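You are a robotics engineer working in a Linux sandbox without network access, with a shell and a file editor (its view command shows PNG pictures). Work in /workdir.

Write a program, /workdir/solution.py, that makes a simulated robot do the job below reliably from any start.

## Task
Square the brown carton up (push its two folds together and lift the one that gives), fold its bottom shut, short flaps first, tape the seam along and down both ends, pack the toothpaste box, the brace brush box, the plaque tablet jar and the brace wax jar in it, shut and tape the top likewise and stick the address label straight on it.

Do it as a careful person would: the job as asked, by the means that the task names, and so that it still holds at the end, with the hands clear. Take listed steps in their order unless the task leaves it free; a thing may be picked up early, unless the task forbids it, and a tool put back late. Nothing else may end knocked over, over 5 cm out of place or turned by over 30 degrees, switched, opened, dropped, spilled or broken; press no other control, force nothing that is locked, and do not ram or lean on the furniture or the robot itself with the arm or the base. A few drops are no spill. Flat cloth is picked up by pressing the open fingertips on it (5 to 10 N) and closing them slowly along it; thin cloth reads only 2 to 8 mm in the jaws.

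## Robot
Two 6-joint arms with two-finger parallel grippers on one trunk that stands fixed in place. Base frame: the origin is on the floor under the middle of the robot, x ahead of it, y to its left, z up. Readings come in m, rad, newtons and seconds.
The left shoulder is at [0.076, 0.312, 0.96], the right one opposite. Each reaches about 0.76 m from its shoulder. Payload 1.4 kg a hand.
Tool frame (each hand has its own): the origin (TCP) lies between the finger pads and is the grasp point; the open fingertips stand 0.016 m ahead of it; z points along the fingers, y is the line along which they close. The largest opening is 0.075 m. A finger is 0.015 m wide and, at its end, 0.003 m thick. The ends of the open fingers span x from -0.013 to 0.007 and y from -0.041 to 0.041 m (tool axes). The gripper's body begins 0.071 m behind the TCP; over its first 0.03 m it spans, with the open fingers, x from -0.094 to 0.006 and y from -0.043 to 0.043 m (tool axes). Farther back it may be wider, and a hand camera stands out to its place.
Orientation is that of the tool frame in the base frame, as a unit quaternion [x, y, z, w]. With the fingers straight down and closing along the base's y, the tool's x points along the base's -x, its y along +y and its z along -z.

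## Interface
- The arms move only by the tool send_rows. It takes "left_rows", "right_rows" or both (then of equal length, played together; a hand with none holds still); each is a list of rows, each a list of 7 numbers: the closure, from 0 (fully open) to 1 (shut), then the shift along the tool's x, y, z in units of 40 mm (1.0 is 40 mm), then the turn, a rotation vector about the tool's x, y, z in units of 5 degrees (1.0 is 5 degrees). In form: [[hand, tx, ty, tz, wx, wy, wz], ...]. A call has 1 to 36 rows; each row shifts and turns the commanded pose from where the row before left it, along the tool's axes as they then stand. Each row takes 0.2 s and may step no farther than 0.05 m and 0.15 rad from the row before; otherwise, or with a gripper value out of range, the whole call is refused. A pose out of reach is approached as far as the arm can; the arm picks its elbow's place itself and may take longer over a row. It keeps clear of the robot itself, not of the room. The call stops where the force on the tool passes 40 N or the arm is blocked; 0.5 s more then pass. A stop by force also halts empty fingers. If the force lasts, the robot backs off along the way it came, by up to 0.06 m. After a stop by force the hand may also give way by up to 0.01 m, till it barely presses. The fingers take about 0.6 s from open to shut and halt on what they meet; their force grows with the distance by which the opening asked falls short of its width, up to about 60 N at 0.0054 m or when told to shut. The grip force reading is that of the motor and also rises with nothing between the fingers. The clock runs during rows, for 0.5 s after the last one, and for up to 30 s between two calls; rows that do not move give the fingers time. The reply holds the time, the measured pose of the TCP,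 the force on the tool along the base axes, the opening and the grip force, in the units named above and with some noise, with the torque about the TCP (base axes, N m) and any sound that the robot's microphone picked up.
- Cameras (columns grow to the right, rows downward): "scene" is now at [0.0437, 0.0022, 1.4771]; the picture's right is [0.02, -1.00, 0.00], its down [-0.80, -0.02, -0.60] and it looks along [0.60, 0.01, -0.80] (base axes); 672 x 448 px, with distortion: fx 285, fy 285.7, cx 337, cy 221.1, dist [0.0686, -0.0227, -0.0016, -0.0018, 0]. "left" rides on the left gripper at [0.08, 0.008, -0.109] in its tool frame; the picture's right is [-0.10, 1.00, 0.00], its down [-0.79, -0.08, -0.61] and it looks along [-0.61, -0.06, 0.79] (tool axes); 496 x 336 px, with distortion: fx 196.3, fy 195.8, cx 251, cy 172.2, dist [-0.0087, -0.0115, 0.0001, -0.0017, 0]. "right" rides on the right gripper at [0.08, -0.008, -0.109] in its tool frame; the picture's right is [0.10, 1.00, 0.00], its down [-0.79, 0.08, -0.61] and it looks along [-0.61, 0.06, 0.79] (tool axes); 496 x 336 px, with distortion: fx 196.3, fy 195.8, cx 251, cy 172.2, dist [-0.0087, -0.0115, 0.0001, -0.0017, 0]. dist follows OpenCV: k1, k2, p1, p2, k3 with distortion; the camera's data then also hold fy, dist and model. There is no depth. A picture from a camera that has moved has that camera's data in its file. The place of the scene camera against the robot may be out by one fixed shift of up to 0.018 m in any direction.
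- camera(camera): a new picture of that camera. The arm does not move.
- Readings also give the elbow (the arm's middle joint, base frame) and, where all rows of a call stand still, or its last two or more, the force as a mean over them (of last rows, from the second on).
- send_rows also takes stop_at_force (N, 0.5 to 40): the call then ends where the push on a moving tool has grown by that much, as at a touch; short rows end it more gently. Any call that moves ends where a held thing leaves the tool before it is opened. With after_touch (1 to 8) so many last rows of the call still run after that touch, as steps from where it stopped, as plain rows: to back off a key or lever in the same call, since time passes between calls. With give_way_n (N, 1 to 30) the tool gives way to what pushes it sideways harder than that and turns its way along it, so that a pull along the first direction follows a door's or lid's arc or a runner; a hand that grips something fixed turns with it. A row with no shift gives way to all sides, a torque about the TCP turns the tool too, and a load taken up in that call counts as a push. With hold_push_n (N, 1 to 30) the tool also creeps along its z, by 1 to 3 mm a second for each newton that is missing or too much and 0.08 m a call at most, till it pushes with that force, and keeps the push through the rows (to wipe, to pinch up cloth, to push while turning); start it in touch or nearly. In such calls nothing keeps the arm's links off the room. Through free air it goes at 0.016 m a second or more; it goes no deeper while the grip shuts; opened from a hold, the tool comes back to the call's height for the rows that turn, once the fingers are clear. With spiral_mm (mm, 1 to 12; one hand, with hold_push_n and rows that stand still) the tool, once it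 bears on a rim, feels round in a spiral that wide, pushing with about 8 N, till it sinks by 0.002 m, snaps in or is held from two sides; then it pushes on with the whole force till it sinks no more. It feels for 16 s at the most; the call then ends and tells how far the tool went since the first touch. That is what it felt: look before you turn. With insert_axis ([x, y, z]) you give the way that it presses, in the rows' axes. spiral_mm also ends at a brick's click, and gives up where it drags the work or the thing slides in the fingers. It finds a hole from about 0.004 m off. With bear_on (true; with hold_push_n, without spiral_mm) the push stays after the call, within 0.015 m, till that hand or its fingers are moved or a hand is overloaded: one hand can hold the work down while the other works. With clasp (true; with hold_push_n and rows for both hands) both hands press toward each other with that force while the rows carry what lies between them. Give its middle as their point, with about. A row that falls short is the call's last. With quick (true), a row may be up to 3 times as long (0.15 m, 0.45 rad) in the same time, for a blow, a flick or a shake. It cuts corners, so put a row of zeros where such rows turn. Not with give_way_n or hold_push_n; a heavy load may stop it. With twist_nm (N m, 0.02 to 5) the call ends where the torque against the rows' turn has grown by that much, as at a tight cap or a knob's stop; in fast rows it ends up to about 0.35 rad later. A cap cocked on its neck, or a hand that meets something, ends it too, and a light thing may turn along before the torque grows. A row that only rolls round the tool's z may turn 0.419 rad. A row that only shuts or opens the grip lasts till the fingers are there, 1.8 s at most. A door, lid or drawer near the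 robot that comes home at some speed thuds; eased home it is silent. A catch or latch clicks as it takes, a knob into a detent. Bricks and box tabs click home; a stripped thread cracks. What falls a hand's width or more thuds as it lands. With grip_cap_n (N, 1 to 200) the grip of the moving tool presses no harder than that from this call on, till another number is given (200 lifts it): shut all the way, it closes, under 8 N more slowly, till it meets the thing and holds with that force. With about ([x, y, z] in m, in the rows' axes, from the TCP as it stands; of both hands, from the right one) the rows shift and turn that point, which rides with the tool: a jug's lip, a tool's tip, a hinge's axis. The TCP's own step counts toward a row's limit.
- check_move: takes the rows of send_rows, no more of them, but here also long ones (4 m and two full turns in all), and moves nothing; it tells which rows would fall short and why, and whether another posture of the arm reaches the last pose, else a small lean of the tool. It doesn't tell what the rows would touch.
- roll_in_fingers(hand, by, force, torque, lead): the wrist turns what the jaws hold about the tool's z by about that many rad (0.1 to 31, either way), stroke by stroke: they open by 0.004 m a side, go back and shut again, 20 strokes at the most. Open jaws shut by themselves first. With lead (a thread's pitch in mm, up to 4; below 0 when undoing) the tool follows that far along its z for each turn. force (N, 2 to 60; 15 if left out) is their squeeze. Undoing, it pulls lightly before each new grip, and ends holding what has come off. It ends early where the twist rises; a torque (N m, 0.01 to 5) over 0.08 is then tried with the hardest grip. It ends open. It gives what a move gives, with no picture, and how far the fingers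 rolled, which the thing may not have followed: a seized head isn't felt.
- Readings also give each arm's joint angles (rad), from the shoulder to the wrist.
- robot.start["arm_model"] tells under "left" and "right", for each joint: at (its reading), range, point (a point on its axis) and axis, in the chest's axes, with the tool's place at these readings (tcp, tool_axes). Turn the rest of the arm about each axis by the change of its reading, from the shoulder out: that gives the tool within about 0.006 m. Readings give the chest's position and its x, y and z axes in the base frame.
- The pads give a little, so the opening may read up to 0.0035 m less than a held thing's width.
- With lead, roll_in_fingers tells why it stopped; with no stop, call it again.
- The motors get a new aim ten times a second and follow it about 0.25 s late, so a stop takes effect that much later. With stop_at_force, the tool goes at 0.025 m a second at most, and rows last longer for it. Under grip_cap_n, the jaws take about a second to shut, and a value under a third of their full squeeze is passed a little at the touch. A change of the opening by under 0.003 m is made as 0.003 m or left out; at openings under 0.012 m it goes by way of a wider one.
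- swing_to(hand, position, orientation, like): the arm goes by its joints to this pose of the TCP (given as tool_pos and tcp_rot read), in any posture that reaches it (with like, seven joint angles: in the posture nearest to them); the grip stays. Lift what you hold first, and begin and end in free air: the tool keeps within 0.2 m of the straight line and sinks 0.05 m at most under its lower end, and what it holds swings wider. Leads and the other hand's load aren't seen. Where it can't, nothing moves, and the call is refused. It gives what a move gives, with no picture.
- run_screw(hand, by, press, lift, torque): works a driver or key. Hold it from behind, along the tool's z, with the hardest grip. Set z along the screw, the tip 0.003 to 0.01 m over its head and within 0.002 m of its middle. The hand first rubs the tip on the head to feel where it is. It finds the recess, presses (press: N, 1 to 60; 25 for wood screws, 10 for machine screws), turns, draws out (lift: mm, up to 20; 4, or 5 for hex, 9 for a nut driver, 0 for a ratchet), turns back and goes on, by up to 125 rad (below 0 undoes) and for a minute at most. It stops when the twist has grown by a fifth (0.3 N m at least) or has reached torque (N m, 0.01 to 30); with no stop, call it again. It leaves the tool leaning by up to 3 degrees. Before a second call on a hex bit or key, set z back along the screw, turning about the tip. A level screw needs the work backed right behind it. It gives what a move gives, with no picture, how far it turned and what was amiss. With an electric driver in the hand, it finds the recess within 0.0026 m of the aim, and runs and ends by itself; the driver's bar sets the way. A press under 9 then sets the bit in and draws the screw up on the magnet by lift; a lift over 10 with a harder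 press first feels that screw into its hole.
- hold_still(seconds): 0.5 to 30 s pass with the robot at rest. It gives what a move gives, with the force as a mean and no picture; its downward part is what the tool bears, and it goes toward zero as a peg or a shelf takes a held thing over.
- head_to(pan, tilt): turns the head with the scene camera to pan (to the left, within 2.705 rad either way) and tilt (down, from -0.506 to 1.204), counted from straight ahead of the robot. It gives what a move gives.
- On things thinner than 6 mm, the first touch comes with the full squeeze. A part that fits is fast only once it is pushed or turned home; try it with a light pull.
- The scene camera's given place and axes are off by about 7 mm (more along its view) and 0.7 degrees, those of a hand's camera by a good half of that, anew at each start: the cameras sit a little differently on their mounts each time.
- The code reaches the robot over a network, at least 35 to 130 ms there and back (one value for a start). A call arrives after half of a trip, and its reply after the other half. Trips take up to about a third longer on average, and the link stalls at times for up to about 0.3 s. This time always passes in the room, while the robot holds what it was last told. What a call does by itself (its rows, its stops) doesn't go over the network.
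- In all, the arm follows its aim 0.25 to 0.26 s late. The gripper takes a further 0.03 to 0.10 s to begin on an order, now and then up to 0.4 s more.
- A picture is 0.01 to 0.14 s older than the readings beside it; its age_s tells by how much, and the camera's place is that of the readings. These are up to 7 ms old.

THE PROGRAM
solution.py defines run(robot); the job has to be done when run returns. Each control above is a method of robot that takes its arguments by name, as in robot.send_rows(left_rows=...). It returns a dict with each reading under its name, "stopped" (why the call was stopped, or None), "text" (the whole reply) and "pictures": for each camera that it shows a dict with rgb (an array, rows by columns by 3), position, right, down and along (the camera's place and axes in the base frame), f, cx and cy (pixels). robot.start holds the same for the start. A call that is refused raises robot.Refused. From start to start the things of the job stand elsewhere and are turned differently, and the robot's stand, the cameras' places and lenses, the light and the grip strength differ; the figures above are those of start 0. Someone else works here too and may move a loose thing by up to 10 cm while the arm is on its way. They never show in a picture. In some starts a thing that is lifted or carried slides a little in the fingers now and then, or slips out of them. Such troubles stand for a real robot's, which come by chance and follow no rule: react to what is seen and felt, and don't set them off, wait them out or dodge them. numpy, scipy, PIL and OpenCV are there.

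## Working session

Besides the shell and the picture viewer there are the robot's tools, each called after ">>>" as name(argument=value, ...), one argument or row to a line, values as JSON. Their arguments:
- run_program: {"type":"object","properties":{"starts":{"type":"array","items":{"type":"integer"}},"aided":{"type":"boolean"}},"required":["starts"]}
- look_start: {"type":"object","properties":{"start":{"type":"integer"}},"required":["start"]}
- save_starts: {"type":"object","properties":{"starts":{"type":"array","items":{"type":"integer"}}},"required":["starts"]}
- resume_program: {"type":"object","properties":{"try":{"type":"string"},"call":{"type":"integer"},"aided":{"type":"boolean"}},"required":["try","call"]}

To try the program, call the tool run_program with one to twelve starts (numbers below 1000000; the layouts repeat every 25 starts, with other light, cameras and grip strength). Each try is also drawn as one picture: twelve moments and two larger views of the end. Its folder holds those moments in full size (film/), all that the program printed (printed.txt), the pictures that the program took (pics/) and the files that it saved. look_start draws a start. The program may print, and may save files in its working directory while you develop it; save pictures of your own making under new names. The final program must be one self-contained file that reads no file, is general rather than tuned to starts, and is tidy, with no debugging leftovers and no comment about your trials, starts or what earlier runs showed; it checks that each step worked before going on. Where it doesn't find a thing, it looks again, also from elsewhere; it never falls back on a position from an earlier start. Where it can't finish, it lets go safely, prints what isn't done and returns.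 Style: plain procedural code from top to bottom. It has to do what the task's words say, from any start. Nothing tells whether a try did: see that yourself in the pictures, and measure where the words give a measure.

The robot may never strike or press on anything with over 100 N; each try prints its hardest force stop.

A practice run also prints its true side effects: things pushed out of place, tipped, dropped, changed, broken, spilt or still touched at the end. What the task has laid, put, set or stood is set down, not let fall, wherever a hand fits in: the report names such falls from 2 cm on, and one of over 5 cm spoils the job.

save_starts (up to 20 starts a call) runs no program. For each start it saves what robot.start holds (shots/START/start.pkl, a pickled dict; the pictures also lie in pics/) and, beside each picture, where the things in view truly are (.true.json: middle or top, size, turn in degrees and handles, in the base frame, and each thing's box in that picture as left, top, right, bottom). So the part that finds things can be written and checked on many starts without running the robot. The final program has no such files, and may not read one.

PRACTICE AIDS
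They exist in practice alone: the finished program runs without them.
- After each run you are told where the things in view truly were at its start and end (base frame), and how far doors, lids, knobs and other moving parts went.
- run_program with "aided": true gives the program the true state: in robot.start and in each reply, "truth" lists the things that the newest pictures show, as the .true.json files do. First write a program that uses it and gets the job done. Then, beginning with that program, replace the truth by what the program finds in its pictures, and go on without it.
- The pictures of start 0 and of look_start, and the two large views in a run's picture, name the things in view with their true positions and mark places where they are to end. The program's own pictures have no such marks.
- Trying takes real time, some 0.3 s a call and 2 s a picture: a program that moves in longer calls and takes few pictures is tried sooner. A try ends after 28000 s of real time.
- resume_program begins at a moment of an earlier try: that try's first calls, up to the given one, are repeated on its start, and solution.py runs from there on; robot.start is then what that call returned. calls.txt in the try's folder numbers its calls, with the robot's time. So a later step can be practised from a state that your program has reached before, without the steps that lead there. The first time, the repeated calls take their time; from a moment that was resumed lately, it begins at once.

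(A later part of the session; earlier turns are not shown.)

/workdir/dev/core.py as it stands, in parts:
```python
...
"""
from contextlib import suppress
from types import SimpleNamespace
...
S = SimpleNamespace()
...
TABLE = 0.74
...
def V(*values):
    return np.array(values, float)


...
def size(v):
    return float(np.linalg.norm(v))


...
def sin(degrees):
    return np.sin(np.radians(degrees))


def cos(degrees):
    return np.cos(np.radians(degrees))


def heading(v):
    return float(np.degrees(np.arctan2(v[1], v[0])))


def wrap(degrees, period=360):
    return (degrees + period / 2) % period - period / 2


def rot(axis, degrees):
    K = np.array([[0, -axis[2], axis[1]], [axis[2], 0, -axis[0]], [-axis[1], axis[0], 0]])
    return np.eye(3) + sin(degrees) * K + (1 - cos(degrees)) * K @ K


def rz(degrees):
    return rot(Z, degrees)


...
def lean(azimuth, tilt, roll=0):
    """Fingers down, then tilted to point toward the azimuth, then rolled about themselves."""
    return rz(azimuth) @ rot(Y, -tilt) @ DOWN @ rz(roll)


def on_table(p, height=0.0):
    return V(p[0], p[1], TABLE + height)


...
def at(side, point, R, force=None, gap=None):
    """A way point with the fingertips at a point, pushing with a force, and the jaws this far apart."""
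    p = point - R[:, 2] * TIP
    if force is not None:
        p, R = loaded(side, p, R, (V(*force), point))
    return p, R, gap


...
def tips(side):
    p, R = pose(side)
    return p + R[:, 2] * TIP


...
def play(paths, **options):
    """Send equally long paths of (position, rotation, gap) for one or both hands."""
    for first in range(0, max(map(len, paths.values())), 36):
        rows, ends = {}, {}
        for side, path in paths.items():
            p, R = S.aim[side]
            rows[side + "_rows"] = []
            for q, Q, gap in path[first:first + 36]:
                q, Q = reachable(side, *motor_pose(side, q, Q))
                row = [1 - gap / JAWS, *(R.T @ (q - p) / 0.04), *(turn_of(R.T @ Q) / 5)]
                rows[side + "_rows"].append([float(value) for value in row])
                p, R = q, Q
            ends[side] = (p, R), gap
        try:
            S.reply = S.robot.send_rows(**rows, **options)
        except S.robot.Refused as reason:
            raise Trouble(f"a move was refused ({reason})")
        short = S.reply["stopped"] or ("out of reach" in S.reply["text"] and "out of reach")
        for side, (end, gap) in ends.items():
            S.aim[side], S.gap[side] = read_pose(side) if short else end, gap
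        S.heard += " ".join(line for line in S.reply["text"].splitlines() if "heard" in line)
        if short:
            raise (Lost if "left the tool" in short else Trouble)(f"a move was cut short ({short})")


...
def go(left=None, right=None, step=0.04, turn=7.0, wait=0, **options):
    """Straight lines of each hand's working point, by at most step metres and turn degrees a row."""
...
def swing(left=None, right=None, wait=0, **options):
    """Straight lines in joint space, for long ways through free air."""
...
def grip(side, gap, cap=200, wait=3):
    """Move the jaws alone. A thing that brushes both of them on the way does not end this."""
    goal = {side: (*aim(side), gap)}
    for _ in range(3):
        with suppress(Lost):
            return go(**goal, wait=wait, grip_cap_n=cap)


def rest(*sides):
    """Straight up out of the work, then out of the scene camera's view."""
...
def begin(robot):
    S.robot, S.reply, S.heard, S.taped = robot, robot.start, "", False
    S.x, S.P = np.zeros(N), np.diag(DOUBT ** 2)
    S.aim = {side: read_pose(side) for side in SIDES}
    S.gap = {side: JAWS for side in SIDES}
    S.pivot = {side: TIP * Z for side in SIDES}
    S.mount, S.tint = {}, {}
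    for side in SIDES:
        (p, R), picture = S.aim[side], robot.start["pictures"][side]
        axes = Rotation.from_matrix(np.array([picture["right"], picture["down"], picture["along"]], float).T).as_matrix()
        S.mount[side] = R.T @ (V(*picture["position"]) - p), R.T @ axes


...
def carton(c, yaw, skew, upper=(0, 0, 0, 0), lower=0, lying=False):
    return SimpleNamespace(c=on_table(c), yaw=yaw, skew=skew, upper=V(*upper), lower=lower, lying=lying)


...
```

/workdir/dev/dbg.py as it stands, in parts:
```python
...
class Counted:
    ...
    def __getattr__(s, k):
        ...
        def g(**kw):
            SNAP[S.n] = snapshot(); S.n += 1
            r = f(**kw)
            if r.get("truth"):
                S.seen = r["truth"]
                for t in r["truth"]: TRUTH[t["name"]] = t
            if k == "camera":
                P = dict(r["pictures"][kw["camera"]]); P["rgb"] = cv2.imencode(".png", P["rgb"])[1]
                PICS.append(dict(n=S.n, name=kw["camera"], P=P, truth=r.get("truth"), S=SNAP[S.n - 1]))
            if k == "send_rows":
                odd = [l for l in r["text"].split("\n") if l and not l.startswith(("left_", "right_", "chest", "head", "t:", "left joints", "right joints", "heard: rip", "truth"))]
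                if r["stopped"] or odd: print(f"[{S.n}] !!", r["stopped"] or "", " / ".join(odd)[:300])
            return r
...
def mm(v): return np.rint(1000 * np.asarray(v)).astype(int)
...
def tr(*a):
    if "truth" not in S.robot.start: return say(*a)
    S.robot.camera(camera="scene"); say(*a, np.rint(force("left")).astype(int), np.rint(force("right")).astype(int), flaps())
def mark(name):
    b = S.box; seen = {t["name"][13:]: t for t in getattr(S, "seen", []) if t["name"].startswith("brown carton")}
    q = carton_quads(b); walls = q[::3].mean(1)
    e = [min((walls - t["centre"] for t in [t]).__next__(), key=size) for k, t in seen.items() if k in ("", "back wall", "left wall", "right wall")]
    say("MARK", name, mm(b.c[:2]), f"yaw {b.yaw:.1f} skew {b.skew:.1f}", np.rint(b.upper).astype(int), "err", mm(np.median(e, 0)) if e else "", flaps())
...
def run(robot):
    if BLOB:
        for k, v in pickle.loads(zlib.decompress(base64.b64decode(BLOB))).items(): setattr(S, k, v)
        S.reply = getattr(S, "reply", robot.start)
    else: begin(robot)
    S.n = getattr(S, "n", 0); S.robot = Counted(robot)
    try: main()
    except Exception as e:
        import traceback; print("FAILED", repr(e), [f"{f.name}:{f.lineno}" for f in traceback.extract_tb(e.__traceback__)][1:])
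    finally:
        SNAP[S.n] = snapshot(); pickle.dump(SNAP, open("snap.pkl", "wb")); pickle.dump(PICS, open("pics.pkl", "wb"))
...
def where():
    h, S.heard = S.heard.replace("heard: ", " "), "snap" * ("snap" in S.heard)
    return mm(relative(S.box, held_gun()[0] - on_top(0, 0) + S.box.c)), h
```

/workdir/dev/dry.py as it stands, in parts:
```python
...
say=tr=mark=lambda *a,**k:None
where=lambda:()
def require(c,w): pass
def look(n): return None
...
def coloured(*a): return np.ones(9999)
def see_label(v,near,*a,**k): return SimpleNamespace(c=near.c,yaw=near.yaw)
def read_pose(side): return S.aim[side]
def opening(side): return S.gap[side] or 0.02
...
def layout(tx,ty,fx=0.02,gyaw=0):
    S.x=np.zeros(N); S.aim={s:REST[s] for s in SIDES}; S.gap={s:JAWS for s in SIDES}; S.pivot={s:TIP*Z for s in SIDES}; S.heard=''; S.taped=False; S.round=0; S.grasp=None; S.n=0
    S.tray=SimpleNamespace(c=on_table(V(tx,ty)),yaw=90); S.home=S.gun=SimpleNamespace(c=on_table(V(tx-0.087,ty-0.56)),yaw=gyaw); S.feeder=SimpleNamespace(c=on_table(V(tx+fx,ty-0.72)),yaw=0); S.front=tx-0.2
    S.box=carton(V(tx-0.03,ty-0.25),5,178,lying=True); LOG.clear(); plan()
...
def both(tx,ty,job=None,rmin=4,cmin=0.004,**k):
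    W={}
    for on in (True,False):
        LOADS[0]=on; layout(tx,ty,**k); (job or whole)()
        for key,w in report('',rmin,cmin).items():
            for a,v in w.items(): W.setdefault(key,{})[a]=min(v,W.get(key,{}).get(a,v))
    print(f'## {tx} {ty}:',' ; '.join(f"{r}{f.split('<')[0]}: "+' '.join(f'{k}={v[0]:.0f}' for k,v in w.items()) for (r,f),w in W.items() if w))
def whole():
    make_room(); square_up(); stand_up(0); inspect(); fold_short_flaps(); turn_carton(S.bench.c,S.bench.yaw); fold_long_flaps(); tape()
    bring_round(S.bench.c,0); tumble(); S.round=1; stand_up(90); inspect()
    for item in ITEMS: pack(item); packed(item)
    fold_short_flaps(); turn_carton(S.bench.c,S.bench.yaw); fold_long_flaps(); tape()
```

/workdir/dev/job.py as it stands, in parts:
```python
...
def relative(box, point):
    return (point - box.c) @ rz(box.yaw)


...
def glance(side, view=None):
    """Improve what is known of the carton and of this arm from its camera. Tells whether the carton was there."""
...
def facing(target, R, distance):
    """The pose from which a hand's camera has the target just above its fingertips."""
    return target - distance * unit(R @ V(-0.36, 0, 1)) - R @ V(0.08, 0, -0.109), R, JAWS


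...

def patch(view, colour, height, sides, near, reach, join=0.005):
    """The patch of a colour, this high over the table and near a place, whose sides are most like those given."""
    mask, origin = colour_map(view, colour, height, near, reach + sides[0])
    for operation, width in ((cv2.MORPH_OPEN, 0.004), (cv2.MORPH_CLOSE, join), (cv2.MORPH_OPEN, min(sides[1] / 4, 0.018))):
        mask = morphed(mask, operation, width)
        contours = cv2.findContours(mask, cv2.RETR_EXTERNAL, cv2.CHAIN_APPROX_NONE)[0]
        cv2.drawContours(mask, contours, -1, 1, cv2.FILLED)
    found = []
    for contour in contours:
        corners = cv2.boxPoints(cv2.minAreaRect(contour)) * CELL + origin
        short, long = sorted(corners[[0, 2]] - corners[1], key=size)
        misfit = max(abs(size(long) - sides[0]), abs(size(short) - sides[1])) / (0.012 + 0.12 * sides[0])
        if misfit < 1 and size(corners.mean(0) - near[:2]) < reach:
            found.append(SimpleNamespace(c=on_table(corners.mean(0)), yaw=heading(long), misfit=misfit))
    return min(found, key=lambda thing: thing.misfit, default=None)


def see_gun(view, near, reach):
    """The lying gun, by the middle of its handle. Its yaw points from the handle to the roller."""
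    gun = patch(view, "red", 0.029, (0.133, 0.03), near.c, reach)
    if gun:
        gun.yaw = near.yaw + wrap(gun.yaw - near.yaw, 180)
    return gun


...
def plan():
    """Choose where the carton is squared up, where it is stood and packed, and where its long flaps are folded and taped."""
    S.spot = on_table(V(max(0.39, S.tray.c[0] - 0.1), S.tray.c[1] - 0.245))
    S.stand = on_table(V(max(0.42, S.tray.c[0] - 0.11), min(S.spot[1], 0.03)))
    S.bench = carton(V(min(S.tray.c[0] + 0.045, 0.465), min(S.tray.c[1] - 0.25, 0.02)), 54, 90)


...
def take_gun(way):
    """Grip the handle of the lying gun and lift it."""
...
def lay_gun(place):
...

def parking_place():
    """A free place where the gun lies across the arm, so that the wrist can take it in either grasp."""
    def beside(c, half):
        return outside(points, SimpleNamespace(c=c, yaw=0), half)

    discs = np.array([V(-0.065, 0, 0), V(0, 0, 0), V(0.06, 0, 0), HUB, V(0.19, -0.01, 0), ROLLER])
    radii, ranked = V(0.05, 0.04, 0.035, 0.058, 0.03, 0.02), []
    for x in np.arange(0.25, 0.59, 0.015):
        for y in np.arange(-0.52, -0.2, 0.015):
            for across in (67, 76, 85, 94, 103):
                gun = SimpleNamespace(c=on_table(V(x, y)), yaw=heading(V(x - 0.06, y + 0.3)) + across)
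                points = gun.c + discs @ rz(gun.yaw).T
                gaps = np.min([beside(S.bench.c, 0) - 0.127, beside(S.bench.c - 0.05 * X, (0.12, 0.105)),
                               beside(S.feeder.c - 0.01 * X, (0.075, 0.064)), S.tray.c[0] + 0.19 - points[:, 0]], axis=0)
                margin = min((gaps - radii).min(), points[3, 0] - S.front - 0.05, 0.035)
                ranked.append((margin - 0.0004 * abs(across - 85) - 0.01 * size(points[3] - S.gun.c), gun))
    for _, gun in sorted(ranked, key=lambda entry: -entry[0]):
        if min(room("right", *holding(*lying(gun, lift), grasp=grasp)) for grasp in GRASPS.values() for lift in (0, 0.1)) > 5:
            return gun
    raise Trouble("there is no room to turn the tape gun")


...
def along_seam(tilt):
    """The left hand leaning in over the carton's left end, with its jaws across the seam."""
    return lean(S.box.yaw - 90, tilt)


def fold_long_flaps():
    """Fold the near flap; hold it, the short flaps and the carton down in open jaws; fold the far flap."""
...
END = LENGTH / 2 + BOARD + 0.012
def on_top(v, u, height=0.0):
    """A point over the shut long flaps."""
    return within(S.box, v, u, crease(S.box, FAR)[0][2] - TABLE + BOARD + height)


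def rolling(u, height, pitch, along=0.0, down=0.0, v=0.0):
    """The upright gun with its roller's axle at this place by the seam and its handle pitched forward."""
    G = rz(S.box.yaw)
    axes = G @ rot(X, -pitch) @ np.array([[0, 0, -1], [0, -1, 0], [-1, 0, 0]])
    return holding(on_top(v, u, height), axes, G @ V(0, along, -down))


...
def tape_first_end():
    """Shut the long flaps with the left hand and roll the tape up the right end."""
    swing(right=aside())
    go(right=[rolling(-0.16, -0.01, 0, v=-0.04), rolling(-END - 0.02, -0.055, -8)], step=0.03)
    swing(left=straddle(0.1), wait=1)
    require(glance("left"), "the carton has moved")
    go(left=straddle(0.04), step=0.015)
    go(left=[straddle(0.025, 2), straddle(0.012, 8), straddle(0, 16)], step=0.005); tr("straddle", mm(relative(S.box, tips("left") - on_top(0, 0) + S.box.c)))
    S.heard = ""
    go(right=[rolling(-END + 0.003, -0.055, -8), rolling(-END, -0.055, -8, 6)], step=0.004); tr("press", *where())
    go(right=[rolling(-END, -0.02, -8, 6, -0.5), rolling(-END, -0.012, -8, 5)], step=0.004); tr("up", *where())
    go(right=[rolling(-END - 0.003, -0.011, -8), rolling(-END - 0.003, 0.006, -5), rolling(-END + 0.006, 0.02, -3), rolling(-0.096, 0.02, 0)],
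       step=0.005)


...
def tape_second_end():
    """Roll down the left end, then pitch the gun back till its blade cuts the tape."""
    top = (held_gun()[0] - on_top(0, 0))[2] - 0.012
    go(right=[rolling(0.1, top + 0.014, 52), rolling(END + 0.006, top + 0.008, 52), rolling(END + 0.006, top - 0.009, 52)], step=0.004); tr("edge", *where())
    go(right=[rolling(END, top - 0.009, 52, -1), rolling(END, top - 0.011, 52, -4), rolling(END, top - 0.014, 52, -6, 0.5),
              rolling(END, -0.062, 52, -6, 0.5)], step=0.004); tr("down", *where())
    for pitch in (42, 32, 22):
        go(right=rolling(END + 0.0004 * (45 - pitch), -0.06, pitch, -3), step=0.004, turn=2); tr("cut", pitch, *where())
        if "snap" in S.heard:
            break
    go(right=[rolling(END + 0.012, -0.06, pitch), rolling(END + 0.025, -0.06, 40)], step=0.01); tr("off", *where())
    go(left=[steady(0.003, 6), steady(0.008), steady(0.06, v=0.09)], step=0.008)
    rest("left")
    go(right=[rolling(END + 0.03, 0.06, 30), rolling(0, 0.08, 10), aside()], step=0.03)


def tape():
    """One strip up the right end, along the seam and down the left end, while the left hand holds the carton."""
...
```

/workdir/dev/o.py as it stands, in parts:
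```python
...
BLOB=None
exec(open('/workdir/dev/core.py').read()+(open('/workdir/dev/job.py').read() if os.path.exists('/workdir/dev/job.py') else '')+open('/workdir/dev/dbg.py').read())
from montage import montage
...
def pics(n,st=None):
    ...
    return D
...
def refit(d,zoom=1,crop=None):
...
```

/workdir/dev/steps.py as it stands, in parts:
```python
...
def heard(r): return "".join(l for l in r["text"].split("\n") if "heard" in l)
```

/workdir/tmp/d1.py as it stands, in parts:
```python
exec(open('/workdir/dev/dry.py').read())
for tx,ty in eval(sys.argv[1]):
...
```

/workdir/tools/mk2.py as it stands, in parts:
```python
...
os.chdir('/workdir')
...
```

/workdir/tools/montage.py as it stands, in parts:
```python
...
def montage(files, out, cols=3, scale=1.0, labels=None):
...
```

```bash
cd /workdir; for r in 076 077; do sed -n '/^def main/,$p' runs/${r}_start1/solution.py; cat runs/${r}_start1/printed.txt | cut -c1-200; done; grep -n "label" runs/077_start1/solution.py | head -20
```

```text
def main():
    S.robot.camera(camera="scene")
    t = TRUTH["address label"]; c = V(*t["centre"]) + V(0.001, 0.005, 0); G = rz(t["yaw"] + 90)
    def R(G, pitch): return G @ rot(Y, pitch) @ lean(-35, 90, 90)
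    p = c + G @ V(-0.036, 0, 0)
    swing(right=at("right", p + G @ V(-0.025, 0.01, 0.06), R(G, 48), gap=0.04), wait=1)
    go(right=[at("right", p + G @ V(-0.015, 0.005, 0.005), R(G, 48)), at("right", p + G @ V(0.002, 0, -0.005), R(G, 48))], step=0.01, wait=1); look("right"); tr("astride", *lab())
    grip("right", 0.015); grip("right", 0, cap=20); look("right"); tr("pinched", opening("right"), *lab())
    go(right=at("right", p + G @ V(-0.015, 0, 0.03), R(G, 55)), step=0.005); tr("pulled", *lab())
    go(right=at("right", p + G @ V(-0.02, 0, 0.12), R(G, 55)), step=0.008, wait=2); look("right"); tr("up", mm(tips("right")), TRUTH["address label"]["centre"], *lab())
    B = rz(S.box.yaw + 90); top = on_top(-0.031, 0.051)
    def arc(a, pitch, L=0.087, up=0): return at("right", top + B @ V(-L * cos(a), 0, L * sin(a) + up), R(B, pitch))
    swing(right=arc(65, 62, up=0.03), left=facing(on_top(-0.03, 0, 0.02), lean(-30, 55), 0.2), wait=3); look("right"); look("left"); tr("over", mm(relative(S.box, tips("right"))), *lab())
    for a, pitch, up in ((65, 62, 0.01), (62, 60, -0.003), (50, 55, -0.003), (35, 50, -0.003), (20, 45, -0.003), (10, 42, -0.003)):
        go(right=arc(a, pitch, up=up), step=0.005); look("left"); tr("arc", a, mm(relative(S.box, tips("right"))), *lab())
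    grip("right", 0.012); look("left"); tr("open", *lab())
    go(right=at("right", top + B @ V(-0.12, 0, 0.015), R(B, 42)), step=0.005); look("left"); tr("back", *lab())
    go(right=at("right", top + B @ V(-0.13, 0, 0.06), R(B, 60)), step=0.01); look("left"); tr("away", *lab())
[251] astride [-378 -276   75] -99.0 0 [0.814, 0.816] [ 0  1 -1] [ 0  1 -1] FBF=90 LW=87 |[410 -66 861] -36 90
[255] pinched 0.0007 [-375 -282   87] -99.0 0 [0.815, 0.839] [0 0 1] [-6  3  7] FBF=90 LW=87 |[410 -66 861] -36 90
[257] pulled [-385 -260   96] -99.0 21 [0.815, 0.858] [0 0 0] [0 0 0] FBF=90 LW=87 |[410 -66 861] -36 90
[260] up [ 395 -462  933] [0.409, -0.468, 0.902] [-398 -237  162] -99.0 61 [0.857, 0.946] [0 0 0] [ 0  0 -1] FBF=90 LW=87 |[410 -66 861] -36 90
[264] over [-36  15 287] [-27  29 255] 52.0 67 [0.948, 1.041] [0 0 0] [-1  0 -1] BBF=90 FBF=90 LBF=92 LW=87 RBF=91 |[410 -66 861] -36 90
[267] arc 65 [-36  15 264] [-26  30 231] 53.0 67 [0.924, 1.018] [0 0 0] [1 0 0] BBF=90 FBF=90 LBF=92 LW=87 RBF=91 |[410 -66 861] -36 90
[270] arc 62 [-35  13 253] [-25  29 221] 53.0 66 [0.915, 1.007] [0 0 1] [1 1 0] BBF=90 FBF=90 LBF=92 LW=87 RBF=91 |[410 -66 861] -36 90
[273] arc 50 [-35  -2 242] [-25  22 215] 53.0 54 [0.914, 0.996] [0 0 1] [0 0 0] BBF=90 FBF=90 LBF=92 LW=87 RBF=91 |[410 -66 861] -36 90
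[276] arc 35 [-35 -17 224] [-25  14 206] 53.0 38 [0.914, 0.978] [0 0 0] [-1  0 -1] BBF=90 FBF=90 LBF=92 LW=87 RBF=91 |[410 -66 861] -36 90
[279] arc 20 [-35 -27 205] [-24   9 195] 53.0 24 [0.914, 0.957] [-1  0  1] [-2  0  1] BBF=90 FBF=90 LBF=92 LW=87 RBF=91 |[410 -66 861] -36 90
[282] arc 10 [-34 -32 190] [-23   6 188] 53.0 4 [0.914, 0.942] [0 0 0] [-1 -1  0] BBF=90 FBF=90 LBF=92 LW=87 RBF=91 |[411 -66 862] -36 90
[285] open [-24   4 186] 53.0 9 [0.914, 0.938] [ 1 -1  0] [0 1 0] BBF=90 FBF=90 LBF=92 LW=87 RBF=91 |[411 -66 861] -36 90
[288] back [-32 -28 187] 62.0 19 [0.914, 0.941] [0 0 0] [-2  0  0] BBF=90 FBF=90 LBF=92 LW=87 RBF=91 |[438 -94 861] -27 90
[291] away [-40 -61 210] 79.0 85 [0.915, 0.986] [1 0 0] [5 0 0] BBF=90 FBF=90 LBF=92 LW=87 RBF=91 |[ 500 -131  864] -10 91
def main():
    def R(G, pitch): return G @ rot(Y, pitch) @ lean(-35, 90, 90)
    B = rz(S.box.yaw + 90); top = on_top(-0.031, 0.051)
    def rub(u, h=0, f=0): return at("left", on_top(-0.025, u, h), along_seam(45), -f * Z, 0.025)
    swing(left=rub(0.06, 0.04)); go(left=rub(0.042, 0.012), step=0.01); go(left=[rub(0.042, -0.002), rub(0.042, 0, 6), rub(-0.005, 0, 6), rub(-0.005, 0, 10)], step=0.005)
    tr("rubbed", mm(relative(S.box, tips("left"))), *lab())
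    grip("right", 0.015); look("left"); tr("open", *lab())
    for d in (0.095, 0.105, 0.115, 0.125, 0.14, 0.16):
        go(right=at("right", top + B @ V(-d, 0, 0.012), R(B, 42)), step=0.005); look("left"); tr("back", d, mm(relative(S.box, tips("right"))), *lab())
    go(right=at("right", top + B @ V(-0.17, 0, 0.06), R(B, 60)), step=0.01); look("left"); tr("away", *lab())
    go(left=[rub(-0.005, 0, 6), rub(-0.048, 0, 6), rub(-0.048, 0.003), rub(-0.03, 0.06)], step=0.005); look("left"); tr("done", *lab())
    rest(); tr("rest", *lab())
[286] rubbed [-29  12 175] [-25  -7 186] 53.0 1 [0.914, 0.939] [-4  2 16] [ 1 -1  0] BBF=90 FBF=90 LBF=92 LW=87 RBF=91 |[420 -73 861] -36 90
[289] open [-25  -8 185] 53.0 1 [0.914, 0.937] [-4  3 16] [-1  0  0] BBF=90 FBF=90 LBF=92 LW=87 RBF=91 |[420 -73 861] -36 90
[292] back 0.095 [-35 -41 190] [-25  -8 185] 53.0 1 [0.914, 0.936] [-4  4 16] [-2  0  0] BBF=90 FBF=90 LBF=92 LW=87 RBF=91 |[420 -73 861] -36 90
[295] back 0.105 [-35 -51 189] [-26 -10 182] 53.0 1 [0.914, 0.93] [-5  4 16] [-3  0 -1] BBF=90 FBF=90 LBF=92 LW=87 RBF=91 |[420 -73 861] -36 90
[298] back 0.115 [-35 -62 189] [-25 -12 174] 53.0 1 [0.914, 0.915] [-4  3 14] [-3 -1  0] BBF=90 FBF=90 LBF=92 LW=87 RBF=91 |[420 -73 861] -36 90
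[301] back 0.125 [-35 -72 190] [-25 -12 174] 53.0 1 [0.914, 0.915] [-5  3 14] [-3  1 -1] BBF=90 FBF=90 LBF=92 LW=87 RBF=91 |[420 -73 861] -36 90
[304] back 0.14 [-30 -92 188] [-25 -12 174] 53.0 1 [0.914, 0.915] [-5  4 16] [-5  0  0] BBF=90 FBF=90 LBF=92 LW=87 RBF=91 |[420 -73 861] -36 90
[305] !!  right hand out of reach, approached as far as the arm can: row 2 (row 2: joint 4 at its end (1 is at the shoulder); short by 0.006 m and 0.0 rad)
FAILED Trouble('a move was cut short (out of reach)') ['main:1220', 'go:265', 'travel:256', 'play:239']
1:"""Square up a flat carton, tape its bottom, pack it, tape its top and label it.
620:        labels = cv2.connectedComponents(dark.astype(np.uint8))[1]
621:        rows, columns = np.nonzero(labels == np.bincount(labels[-8:][dark[-8:]], minlength=2).argmax())
692:    """Note where the tray, the gun, the label feeder and the table's front edge are."""
697:    require(S.tray and S.home and S.feeder, "the tray, the tape gun and the label feeder are not all to be seen")
1211:def lab(): t = TRUTH["address label"]; return mm(relative(S.box, V(*t["centre"]) + V(0.001, 0.005, 0))), t["yaw"], t["tilt"], t["foot_top_z"]
```

```bash
cd /workdir && python3 -c "
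exec(open('dev/o.py').read())
D=[d for d in pics(76) if d['name']=='right']; print([d['n'] for d in D])
L=D[-4:]+[d for d in pics(76) if d['name']=='left'][:2]
montage([d['P']['rgb'] for d in L],'/workdir/tmp/m.png',3,1,[str(d['n']) for d in L])
"
```

```text
[250, 254, 259, 262]
```

View /workdir/tmp/m.png

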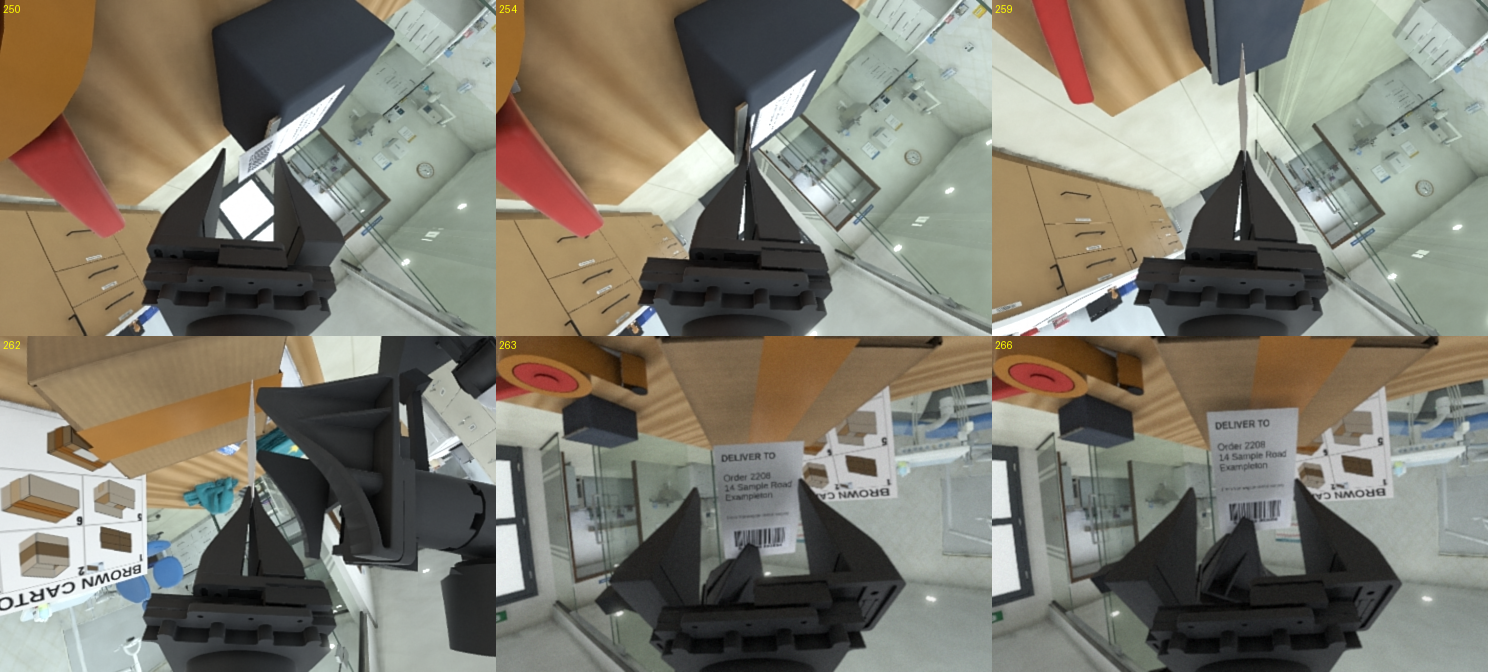

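```bash
cd /workdir && python3 - <<'E'
s=open('dev/core.py').read()
s=s.replace('''        S.heard += " ".join(line for line in S.reply["text"].splitlines() if "heard" in line)
''','''        S.heard += re.findall(r"\\b(rip|snap)\\b", S.reply["text"])
''').replace('robot, robot.start, "", False','robot, robot.start, [], False').replace("from contextlib","import re\nfrom contextlib")
open('dev/core.py','w').write(s)
s=open('dev/dbg.py').read()
s=s.replace('''    h, S.heard = S.heard.replace("heard: ", " "), "snap" * ("snap" in S.heard)
''','''    h = "".join(w[0] for w in S.heard)
''').replace("        S.reply = getattr(S, \"reply\", robot.start)\n","        S.reply = getattr(S, \"reply\", robot.start)\n        if isinstance(S.heard, str): S.heard = []\n").replace('"heard: rip", "truth"','"heard: rip", "heard: snap", "truth"')
open('dev/dbg.py','w').write(s)
s=open('dev/dry.py').read()
s=s.replace("S.heard='';","S.heard=[];").replace("fold_long_flaps(); tape()\n","fold_long_flaps(); tape()\n",1).rstrip()+"; put_gun_back(); take_label(); stick_label()\n"
s=s.replace("def see_label(v,near,*a,**k): return SimpleNamespace(c=near.c,yaw=near.yaw)","def patch(v,colour,h,sides,near,*a,**k): return SimpleNamespace(c=on_table(near),yaw=k.get('yaw',0))\ndef seen_from(*a): return None")
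open('dev/dry.py','w').write(s)
s=open('dev/job.py').read()
s=s.replace('''def patch(view, colour, height, sides, near, reach, join=0.005):
    """The patch of a colour, this high over the table and near a place, whose sides are most like those given."""''','''def patch(view, colour, height, sides, near, reach, join=0.005, yaw=0):
    """The patch of a colour, this high over the table and near a place and yaw, whose sides are most like those given."""''')
s=s.replace("yaw=heading(long), misfit=misfit","yaw=yaw + wrap(heading(long) - yaw, 180), misfit=misfit")
s=s.replace('''    gun = patch(view, "red", 0.029, (0.133, 0.03), near.c, reach)
    if gun:
        gun.yaw = near.yaw + wrap(gun.yaw - near.yaw, 180)
    return gun
''','''    return patch(view, "red", 0.029, (0.133, 0.03), near.c, reach, yaw=near.yaw)
''')
s=s.replace('''    S.heard = ""
''','''    S.heard = []
''')
s=s.replace('''rolling(END, -0.062, 52, -6, 0.5)]''','''rolling(END, -0.059, 52, -6, 0.5)]''').replace('''        if "snap" in S.heard:
''','''        if S.heard[-1:] == ["snap"]:
''').replace("-0.06, pitch","-0.057, pitch").replace("rolling(END + 0.025, -0.06, 40)","rolling(END + 0.025, -0.057, 40)")
s=s.replace('''def parking_place():''','''def put_gun_back():
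    take_gun("plain")
    lay_gun(S.home)


def parking_place():''')
s+='''

# ---------------------------------------------------------------- the label

LABEL, PINCH = (0.102, 0.066), 0.036


def see_label(view, height, near, reach, yaw=0):
    return patch(view, "white", height, LABEL, near, reach, join=0.008, yaw=yaw)


def pinch_at(point, yaw, pitch, gap=None, offset=np.zeros(3), twist=0):
    """Jaws across the label's end, which points along yaw and down by pitch, and sits in them with an offset and twist."""
    A = rz(yaw) @ rot(Y, pitch) @ rz(-twist)
    return at("right", point - A @ offset, A @ lean(-35, 90, 90), gap=gap)


def take_label():
    """Pinch the end of the label that stands out of the feeder and lift it off."""
    near = S.feeder.c - 0.03 * X
    for _ in range(4):
        swing(right=facing(near + 0.075 * Z, lean(-20, 10), 0.2), wait=1)
        label = see_label(look("right"), 0.075, near, 0.14)
        if not label:
            rest()
            near = (see_label(look("scene"), 0.075, S.feeder.c, 0.2) or SimpleNamespace(c=near)).c
        elif size(label.c - near) > 0.03:
            near = label.c
        else:
            break
    require(label, "the label is not to be seen on its feeder"); say("  label", mm(label.c), round(label.yaw, 1))

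    def end(x, y, z, pitch, gap=None):
        return pinch_at(label.c + rz(label.yaw) @ V(x - PINCH, y, 0.075 + z), label.yaw, pitch, gap)

    swing(right=end(-0.025, 0.01, 0.06, 48, 0.04))
    go(right=[end(-0.015, 0.005, 0.006, 48), end(0, 0, -0.003, 48)], step=0.01)
    go(right=end(-0.001, 0, 0.004, 48, 0.015), step=0.004)
    grip("right", 0, cap=20); tr("pinched", opening("right"))
    go(right=[end(-0.015, 0, 0.03, 55), end(-0.02, 0, 0.12, 55)], step=0.006)


def seen_from(view, point, A):
    """The view in a frame in which the plane through a point with the axes A is the table top, and the point its origin."""
    return SimpleNamespace(**{**vars(view), "p": (view.p - point) @ A + TABLE * Z, "R": A.T @ view.R})


def stick_label():
    """Land the label's free end on the near flap and lower the rest. The left hand pins it while the right one pulls off."""
    def arc(angle, pitch, lift=-0.003, length=LABEL[0] / 2 + PINCH):
        point = on_top(-0.03, LABEL[0] / 2 - length * cos(angle), length * sin(angle) + lift)
        return pinch_at(point, S.box.yaw + 90, pitch, offset=offset, twist=twist)

    def dab(u, height=0.0, down=0.0):
        return at("left", on_top(-0.03, u, height), along_seam(40), -down * Z, 0.03)

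    offset, twist = np.zeros(3), 0
    A, middle = rz(S.box.yaw + 90) @ rot(Y, 66), on_top(-0.03, 0.03, 0.075)
    swing(right=arc(65, 62, 0.03), left=facing(middle, along_seam(20), 0.25), wait=3)
    view = look("left")
    require(glance("left", view), "the carton has moved")
    label = see_label(seen_from(view, tips("right") + PINCH * A[:, 0], A), 0, np.zeros(3), 0.03)
    require(label, "the label is not in the fingers"); say("  in hand", mm(label.c), round(label.yaw, 1))
    offset, twist = V(*label.c[:2], 0) + PINCH * (X - rz(label.yaw)[:, 0]), label.yaw
    go(right=[arc(65, 62, 0.012), arc(62, 60), arc(50, 55), arc(35, 50), arc(20, 45), arc(10, 42)], step=0.005); tr("laid", *lab())
    swing(left=dab(0.03, 0.05))
    go(left=[dab(0.012, 0.015), dab(0.008, -0.001), dab(0.008, 0, 11)], step=0.005); tr("pinned", *lab())
    grip("right", 0.015)
    go(right=arc(6, 42, 0, 0.128), step=0.005); tr("pulled", *lab())
    go(right=arc(25, 50, 0, 0.15), step=0.01)
    rest("right")
    go(left=[dab(0.008, 0, 4), dab(0.008, 0.012)], step=0.006)
    for u in (-0.04, -0.014, 0.038):
        go(left=[dab(u, 0.012), dab(u, -0.001), dab(u, 0, 5), dab(u, 0.012)], step=0.006)
    rest()
'''
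open('dev/job.py','w').write(s)
E
cat >> dev/dbg.py <<'E'
def lab():
    t = TRUTH.get("address label")
    return (mm(relative(S.box, V(*t["centre"]))), round(wrap(t["yaw"] - S.box.yaw, 180)), t["tilt"], t["foot_top_z"]) if t else ()
E
sed -i 's/^where=lambda:()/where=lab=lambda:()/' dev/dry.py
cat > tmp/d3.py <<'E'
exec(open('/workdir/dev/dry.py').read())
def job():
    S.round=1; S.box=carton(S.bench.c,54,88,(90,90,90,90),90); S.gun=parking_place(); put_gun_back(); take_label(); stick_label()
for tx,ty,fx in ((0.46,0.25,0.02),(0.41,0.24,-0.02),(0.46,0.19,-0.035),(0.56,0.34,-0.1),(0.56,0.34,-0.02),(0.56,0.24,0.02),(0.51,0.24,-0.05),(0.46,0.29,0.08),(0.41,0.19,-0.02)):
    both(tx,ty,job,fx=fx)
E
python3 tmp/d3.py
```

```text
## 0.46 0.25: 
## 0.41 0.24: 
## 0.46 0.19: 
## 0.56 0.34: 
## 0.56 0.34: 
## 0.56 0.24: 1take_label: rJ3lean=-5
## 0.51 0.24: 
## 0.46 0.29: 
## 0.41 0.19: 
```

```bash
cd /workdir && cat > dev/e1.py <<'E'
def main():
    S.round = 1; plan()
    put_gun_back(); mark("home")
    take_label(); mark("label")
    stick_label(); tr("done", *lab())
    swing(left=facing(on_top(-0.03, 0), along_seam(10), 0.22), wait=1); v = look("left"); glance("left", v)
    l = see_label(v, on_top(0, 0)[2] - TABLE, on_top(-0.03, 0), 0.05, S.box.yaw + 90); say(l and (mm(relative(S.box, l.c)), l.yaw - S.box.yaw)); rest()
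E
python3 tools/mk2.py dev/e1.py 82 526
```

```text
resume runs/082_start1 526
```

>>> resume_program(
  try="runs/082_start1",
  call=526,
  aided=true,
)

```text
start 1: the program ran to its end; ended at 1037 s after 21 calls; force stops 0; side effects: pk label is still touched; picture: runs/084_start1/film.png
truly, at the start (base frame, m): brown carton middle [0.454, 0.01, 0.742], turned -90.0 degrees; toothpaste box middle [0.559, 0.249, 0.759], turned -91.0 degrees; brown carton inside top [0.409, 0.01, 0.813], turned -90.0 degrees; brace brush box middle [0.476, 0.251, 0.755], turned -91.0 degrees; plaque tablet jar middle [0.382, 0.292, 0.764], turned -91.0 degrees; brace wax jar middle [0.381, 0.214, 0.76], turned -91.0 degrees; address label middle [0.452, -0.475, 0.815], turned -99.0 degrees; folded teal t-shirt middle [0.444, 0.482, 0.792], turned -90.0 degrees; folded teal t-shirt middle [0.445, 0.483, 0.771], turned -89.0 degrees; label feeder middle [0.483, -0.479, 0.777], turned -99.0 degrees; folded teal t-shirt middle [0.449, 0.476, 0.75], turned -91.0 degrees; red tape gun middle [0.463, -0.299, 0.769], turned 2.0 degrees; brown carton back bottom flap middle [0.368, -0.13, 0.751], turned to 0.0 degrees (shut 90.0, open 0.0); white goods tray middle [0.461, 0.251, 0.745], turned -91.0 degrees; brown carton back wall middle [0.454, -0.13, 0.751], turned to 178.0 degrees (shut 90.0, open 0.0)
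truly, at the end (base frame, m): brown carton middle [0.506, 0.055, 0.792], turned -36.0 degrees; address label middle [0.421, -0.011, 0.924], turned 53.0 degrees; brown carton back top flap middle [0.447, -0.036, 0.843], turned to 90.3 degrees (shut 90.0, open 0.0); brown carton left top flap middle [0.414, 0.035, 0.838], turned to 91.5 degrees (shut 90.0, open 0.0); brown carton front top flap middle [0.485, 0.026, 0.843], turned to 90.4 degrees (shut 90.0, open 0.0); brown carton right top flap middle [0.519, -0.046, 0.839], turned to 90.5 degrees (shut 90.0, open 0.0); brown carton back wall middle [0.426, -0.065, 0.792], turned to 92.8 degrees (shut 90.0, open 0.0); brown carton left wall middle [0.384, 0.055, 0.792], turned to 87.2 degrees (shut 90.0, open 0.0); brown carton right wall middle [0.548, -0.065, 0.792], turned to 87.2 degrees (shut 90.0, open 0.0); red tape gun middle [0.457, -0.295, 0.769], turned 2.0 degrees; leaflet middle [0.76, -0.106, 0.873], turned -84.0 degrees; white goods tray middle [0.461, 0.251, 0.745], turned -91.0 degrees
truly, parts that move: brown carton back bottom flap turns from 90 (shut) to 0 (open) degrees: 0 at the start, 0 to 0 on the way, 0 at the end; brown carton back wall turns from 90 (shut) to 0 (open) degrees: 178 at the start, 92.8 to 178 on the way, 92.8 at the end; brown carton front top flap turns from 90 (shut) to 0 (open) degrees: 90.4 at the start, 90.4 to 90.4 on the way, 90.4 at the end; brown carton left top flap turns from 90 (shut) to 0 (open) degrees: 91.5 at the start, 91.5 to 91.5 on the way, 91.5 at the end; brown carton back top flap turns from 90 (shut) to 0 (open) degrees: 90.3 at the start, 90.3 to 90.3 on the way, 90.3 at the end; brown carton left wall turns from 90 (shut) to 0 (open) degrees: 87.2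 at the start, 87.2 to 87.2 on the way, 87.2 at the end; brown carton right wall turns from 90 (shut) to 0 (open) degrees: 87.2 at the start, 87.2 to 87.2 on the way, 87.2 at the end; brown carton right top flap turns from 90 (shut) to 0 (open) degrees: 90.5 at the start, 90.5 to 90.5 on the way, 90.5 at the end
[537] MARK home [464   1] yaw 54.1 skew 86.0 [93 90 86 90] err [-2  6  0] BTF=90 FTF=90 LTF=92 LW=87 |[506  55 792] -36 90
[539]   label [ 453 -477  740] -8.1
[544] pinched 0.0003 [1 0 0] [-3  2  6] BTF=90 |[506  55 792] -36 90
[545] MARK label [464   1] yaw 54.1 skew 86.0 [93 90 86 90] err [-2  6  0] BTF=90 |[506  55 792] -36 90
[547]   sight left 11/0.28/25 [ 0  0 -1] [ 0.   0.1 -0. ] [0 0]
FAILED Trouble('the carton has moved') ['main:1523', 'stick_label:1427', 'require:34']
```

```bash
cd /workdir && python3 -c "
exec(open('dev/o.py').read())
D=pics(84); L=[d for d in D if d['name']=='left']; sc=[d for d in D if d['name']=='scene'][-1]['P']['rgb']
montage([refit(L[-1],2),cv2.resize([d for d in D if d['name']=='right'][-1]['P']['rgb'],(992,672))],'/workdir/tmp/m.png',2,0.75)
"
```

```text
547 left 11/0.28/25 [ 0  0 -1] [ 0.   0.1 -0. ] [-1.4 -0.1  0.3 -2.2  1.2  0.3 -4.3  0. ]
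```

View /workdir/tmp/m.png

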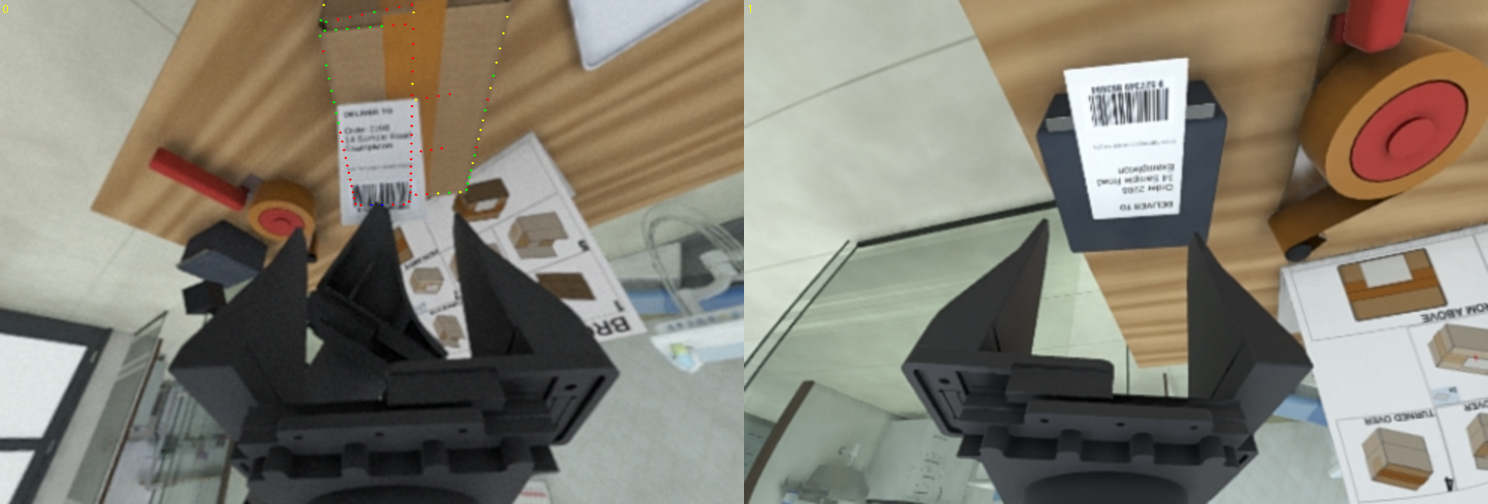

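```bash
cd /workdir && python3 - <<'E'
s=open('dev/job.py').read()
s=s.replace('''    def arc(angle, pitch, lift=-0.003, length=LABEL[0] / 2 + PINCH):
        point = on_top(-0.03, LABEL[0] / 2 - length * cos(angle), length * sin(angle) + lift)
''','''    def arc(angle, pitch, lift=-0.003, length=LABEL[0] / 2 + PINCH, ahead=0.0):
        point = on_top(-0.03, ahead + LABEL[0] / 2 - length * cos(angle), length * sin(angle) + lift)
''')
s=s.replace('''    A, middle = rz(S.box.yaw + 90) @ rot(Y, 66), on_top(-0.03, 0.03, 0.075)
    swing(right=arc(65, 62, 0.03), left=facing(middle, along_seam(20), 0.25), wait=3)
    view = look("left")
    require(glance("left", view), "the carton has moved")
    label = see_label(seen_from(view, tips("right") + PINCH * A[:, 0], A), 0, np.zeros(3), 0.03)
''','''    swing(left=facing(on_top(0, 0.05), along_seam(20), 0.28), wait=1)
    require(glance("left"), "the carton has moved")
    go(left=facing(on_top(-0.03, 0.09, 0.07), along_seam(20), 0.25))
    swing(right=arc(65, 62, 0.025, ahead=0.06), wait=3)
    A = rz(S.box.yaw + 90) @ rot(Y, 66)
    label = see_label(seen_from(look("left"), tips("right") + PINCH * A[:, 0], A), 0, np.zeros(3), 0.03)
''')
s=s.replace("    go(right=[arc(65, 62, 0.012), arc(62, 60)","    go(right=arc(65, 62, 0.02), step=0.012)\n    go(right=[arc(65, 62, 0.012), arc(62, 60)")
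open('dev/job.py','w').write(s)
E
python3 tmp/d3.py; sed -i '/put_gun_back/d;/take_label/d' dev/e1.py; python3 tools/mk2.py dev/e1.py 84 545
```

```text
## 0.46 0.25: 
## 0.41 0.24: 
## 0.46 0.19: 
## 0.56 0.34: 
## 0.56 0.34: 
## 0.56 0.24: 1take_label: rJ3lean=-5
## 0.51 0.24: 
## 0.46 0.29: 
## 0.41 0.19: 
resume runs/084_start1 545
```

>>> resume_program(
  try="runs/084_start1",
  call=545,
  aided=true,
)

```text
start 1: the program ran to its end; ended at 1102 s after 25 calls; force stops 0; side effects: none; picture: runs/085_start1/film.png
truly, at the start (base frame, m): brown carton middle [0.454, 0.01, 0.742], turned -90.0 degrees; toothpaste box middle [0.559, 0.249, 0.759], turned -91.0 degrees; brown carton inside top [0.409, 0.01, 0.813], turned -90.0 degrees; brace brush box middle [0.476, 0.251, 0.755], turned -91.0 degrees; plaque tablet jar middle [0.382, 0.292, 0.764], turned -91.0 degrees; brace wax jar middle [0.381, 0.214, 0.76], turned -91.0 degrees; address label middle [0.452, -0.475, 0.815], turned -99.0 degrees; folded teal t-shirt middle [0.444, 0.482, 0.792], turned -90.0 degrees; folded teal t-shirt middle [0.445, 0.483, 0.771], turned -89.0 degrees; label feeder middle [0.483, -0.479, 0.777], turned -99.0 degrees; folded teal t-shirt middle [0.449, 0.476, 0.75], turned -91.0 degrees; red tape gun middle [0.463, -0.299, 0.769], turned 2.0 degrees; brown carton back bottom flap middle [0.368, -0.13, 0.751], turned to 0.0 degrees (shut 90.0, open 0.0); white goods tray middle [0.461, 0.251, 0.745], turned -91.0 degrees; brown carton back wall middle [0.454, -0.13, 0.751], turned to 178.0 degrees (shut 90.0, open 0.0)
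truly, at the end (base frame, m): brown carton middle [0.505, 0.055, 0.792], turned -36.0 degrees; brown carton inside top [0.463, -0.003, 0.748], turned -36.0 degrees; address label middle [0.452, -0.032, 0.845], turned 54.0 degrees; folded teal t-shirt middle [0.444, 0.482, 0.792], turned -90.0 degrees; folded teal t-shirt middle [0.445, 0.483, 0.771], turned -89.0 degrees; folded teal t-shirt middle [0.449, 0.476, 0.75], turned -91.0 degrees; label feeder middle [0.483, -0.479, 0.777], turned -99.0 degrees; red tape gun middle [0.457, -0.295, 0.769], turned 2.0 degrees; white goods tray middle [0.461, 0.251, 0.745], turned -91.0 degrees
truly, parts that move: brown carton back bottom flap turns from 90 (shut) to 0 (open) degrees: 0 at the start, 0 to 90 on the way, 90 at the end; brown carton back wall turns from 90 (shut) to 0 (open) degrees: 178 at the start, 92.8 to 178 on the way, 92.8 at the end; brown carton back top flap turns from 90 (shut) to 0 (open) degrees: 90.3 at the start, 90.3 to 90.3 on the way, 90.3 at the end; brown carton right top flap turns from 90 (shut) to 0 (open) degrees: 90.5 at the start, 90.5 to 90.5 on the way, 90.5 at the end; brown carton right wall turns from 90 (shut) to 0 (open) degrees: 87.2 at the start, 87.2 to 87.2 on the way, 87.2 at the end; brown carton left top flap turns from 90 (shut) to 0 (open) degrees: 91.5 at the start, 91.5 to 91.5 on the way, 91.5 at the end; brown carton front top flap turns from 90 (shut) to 0 (open) degrees: 90.4 at the start, 90.3 to 90.4 on the way, 90.3 at the end; brown carton left wall turns from 90 (shut) to 0 (open) degrees: 87.2 at the start, 87.2 to 87.2 on the way, 87.2 at the end
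[547]   sight left 22/0.37/47 [ 0 -1 -1] [-0. -0. -0.] [0 1]
[550]   in hand [ 12  -2 740] 0.0
[553] laid [-34  -5 122] 0 16 [0.844, 0.879] [ 0  0 -1] [-2  0  0] BTF=90 FTF=90 LTF=92 LW=87 RTF=90 |[506  55 792] -36 90
[556] pinned [-34  -5 122] 0 19 [0.844, 0.879] [ 1  0 11] [-2  0  0] BTF=90 FTF=90 LTF=92 LW=87 RTF=90 |[506  55 792] -36 90
[559] pulled [-34 -10 112] 0 14 [0.844, 0.859] [ 0  0 11] [-1  0  1] BTF=90 FTF=90 LTF=92 LW=87 RTF=90 |[506  54 792] -36 90
[567] done [-34 -10 105] 0 0 [0.844, 0.845] [0 0 0] [0 0 0]  |[505  55 792] -36 90
[569]   sight left 13/0.39/39 [-3 -3  3] [-0.2  0.   0. ] [1 2]
[569] (array([-31, -18,   0]), np.float64(89.08661956391336))
```

```bash
cd /workdir; ls runs/085_start1/film; python3 -c "
from PIL import Image
im=Image.open('runs/085_start1/film.png'); print(im.size); w,h=im.size; im.crop((0,int(h*0.55),w,h)).save('tmp/m.png')"
```

```text
00_995s.png
01_1049s.png
02_1049s.png
03_1049s.png
04_1049s.png
05_1058s.png
06_1058s.png
07_1062s.png
08_1062s.png
09_1093s.png
10_1093s.png
11_1102s.png
(1280, 1000)
```

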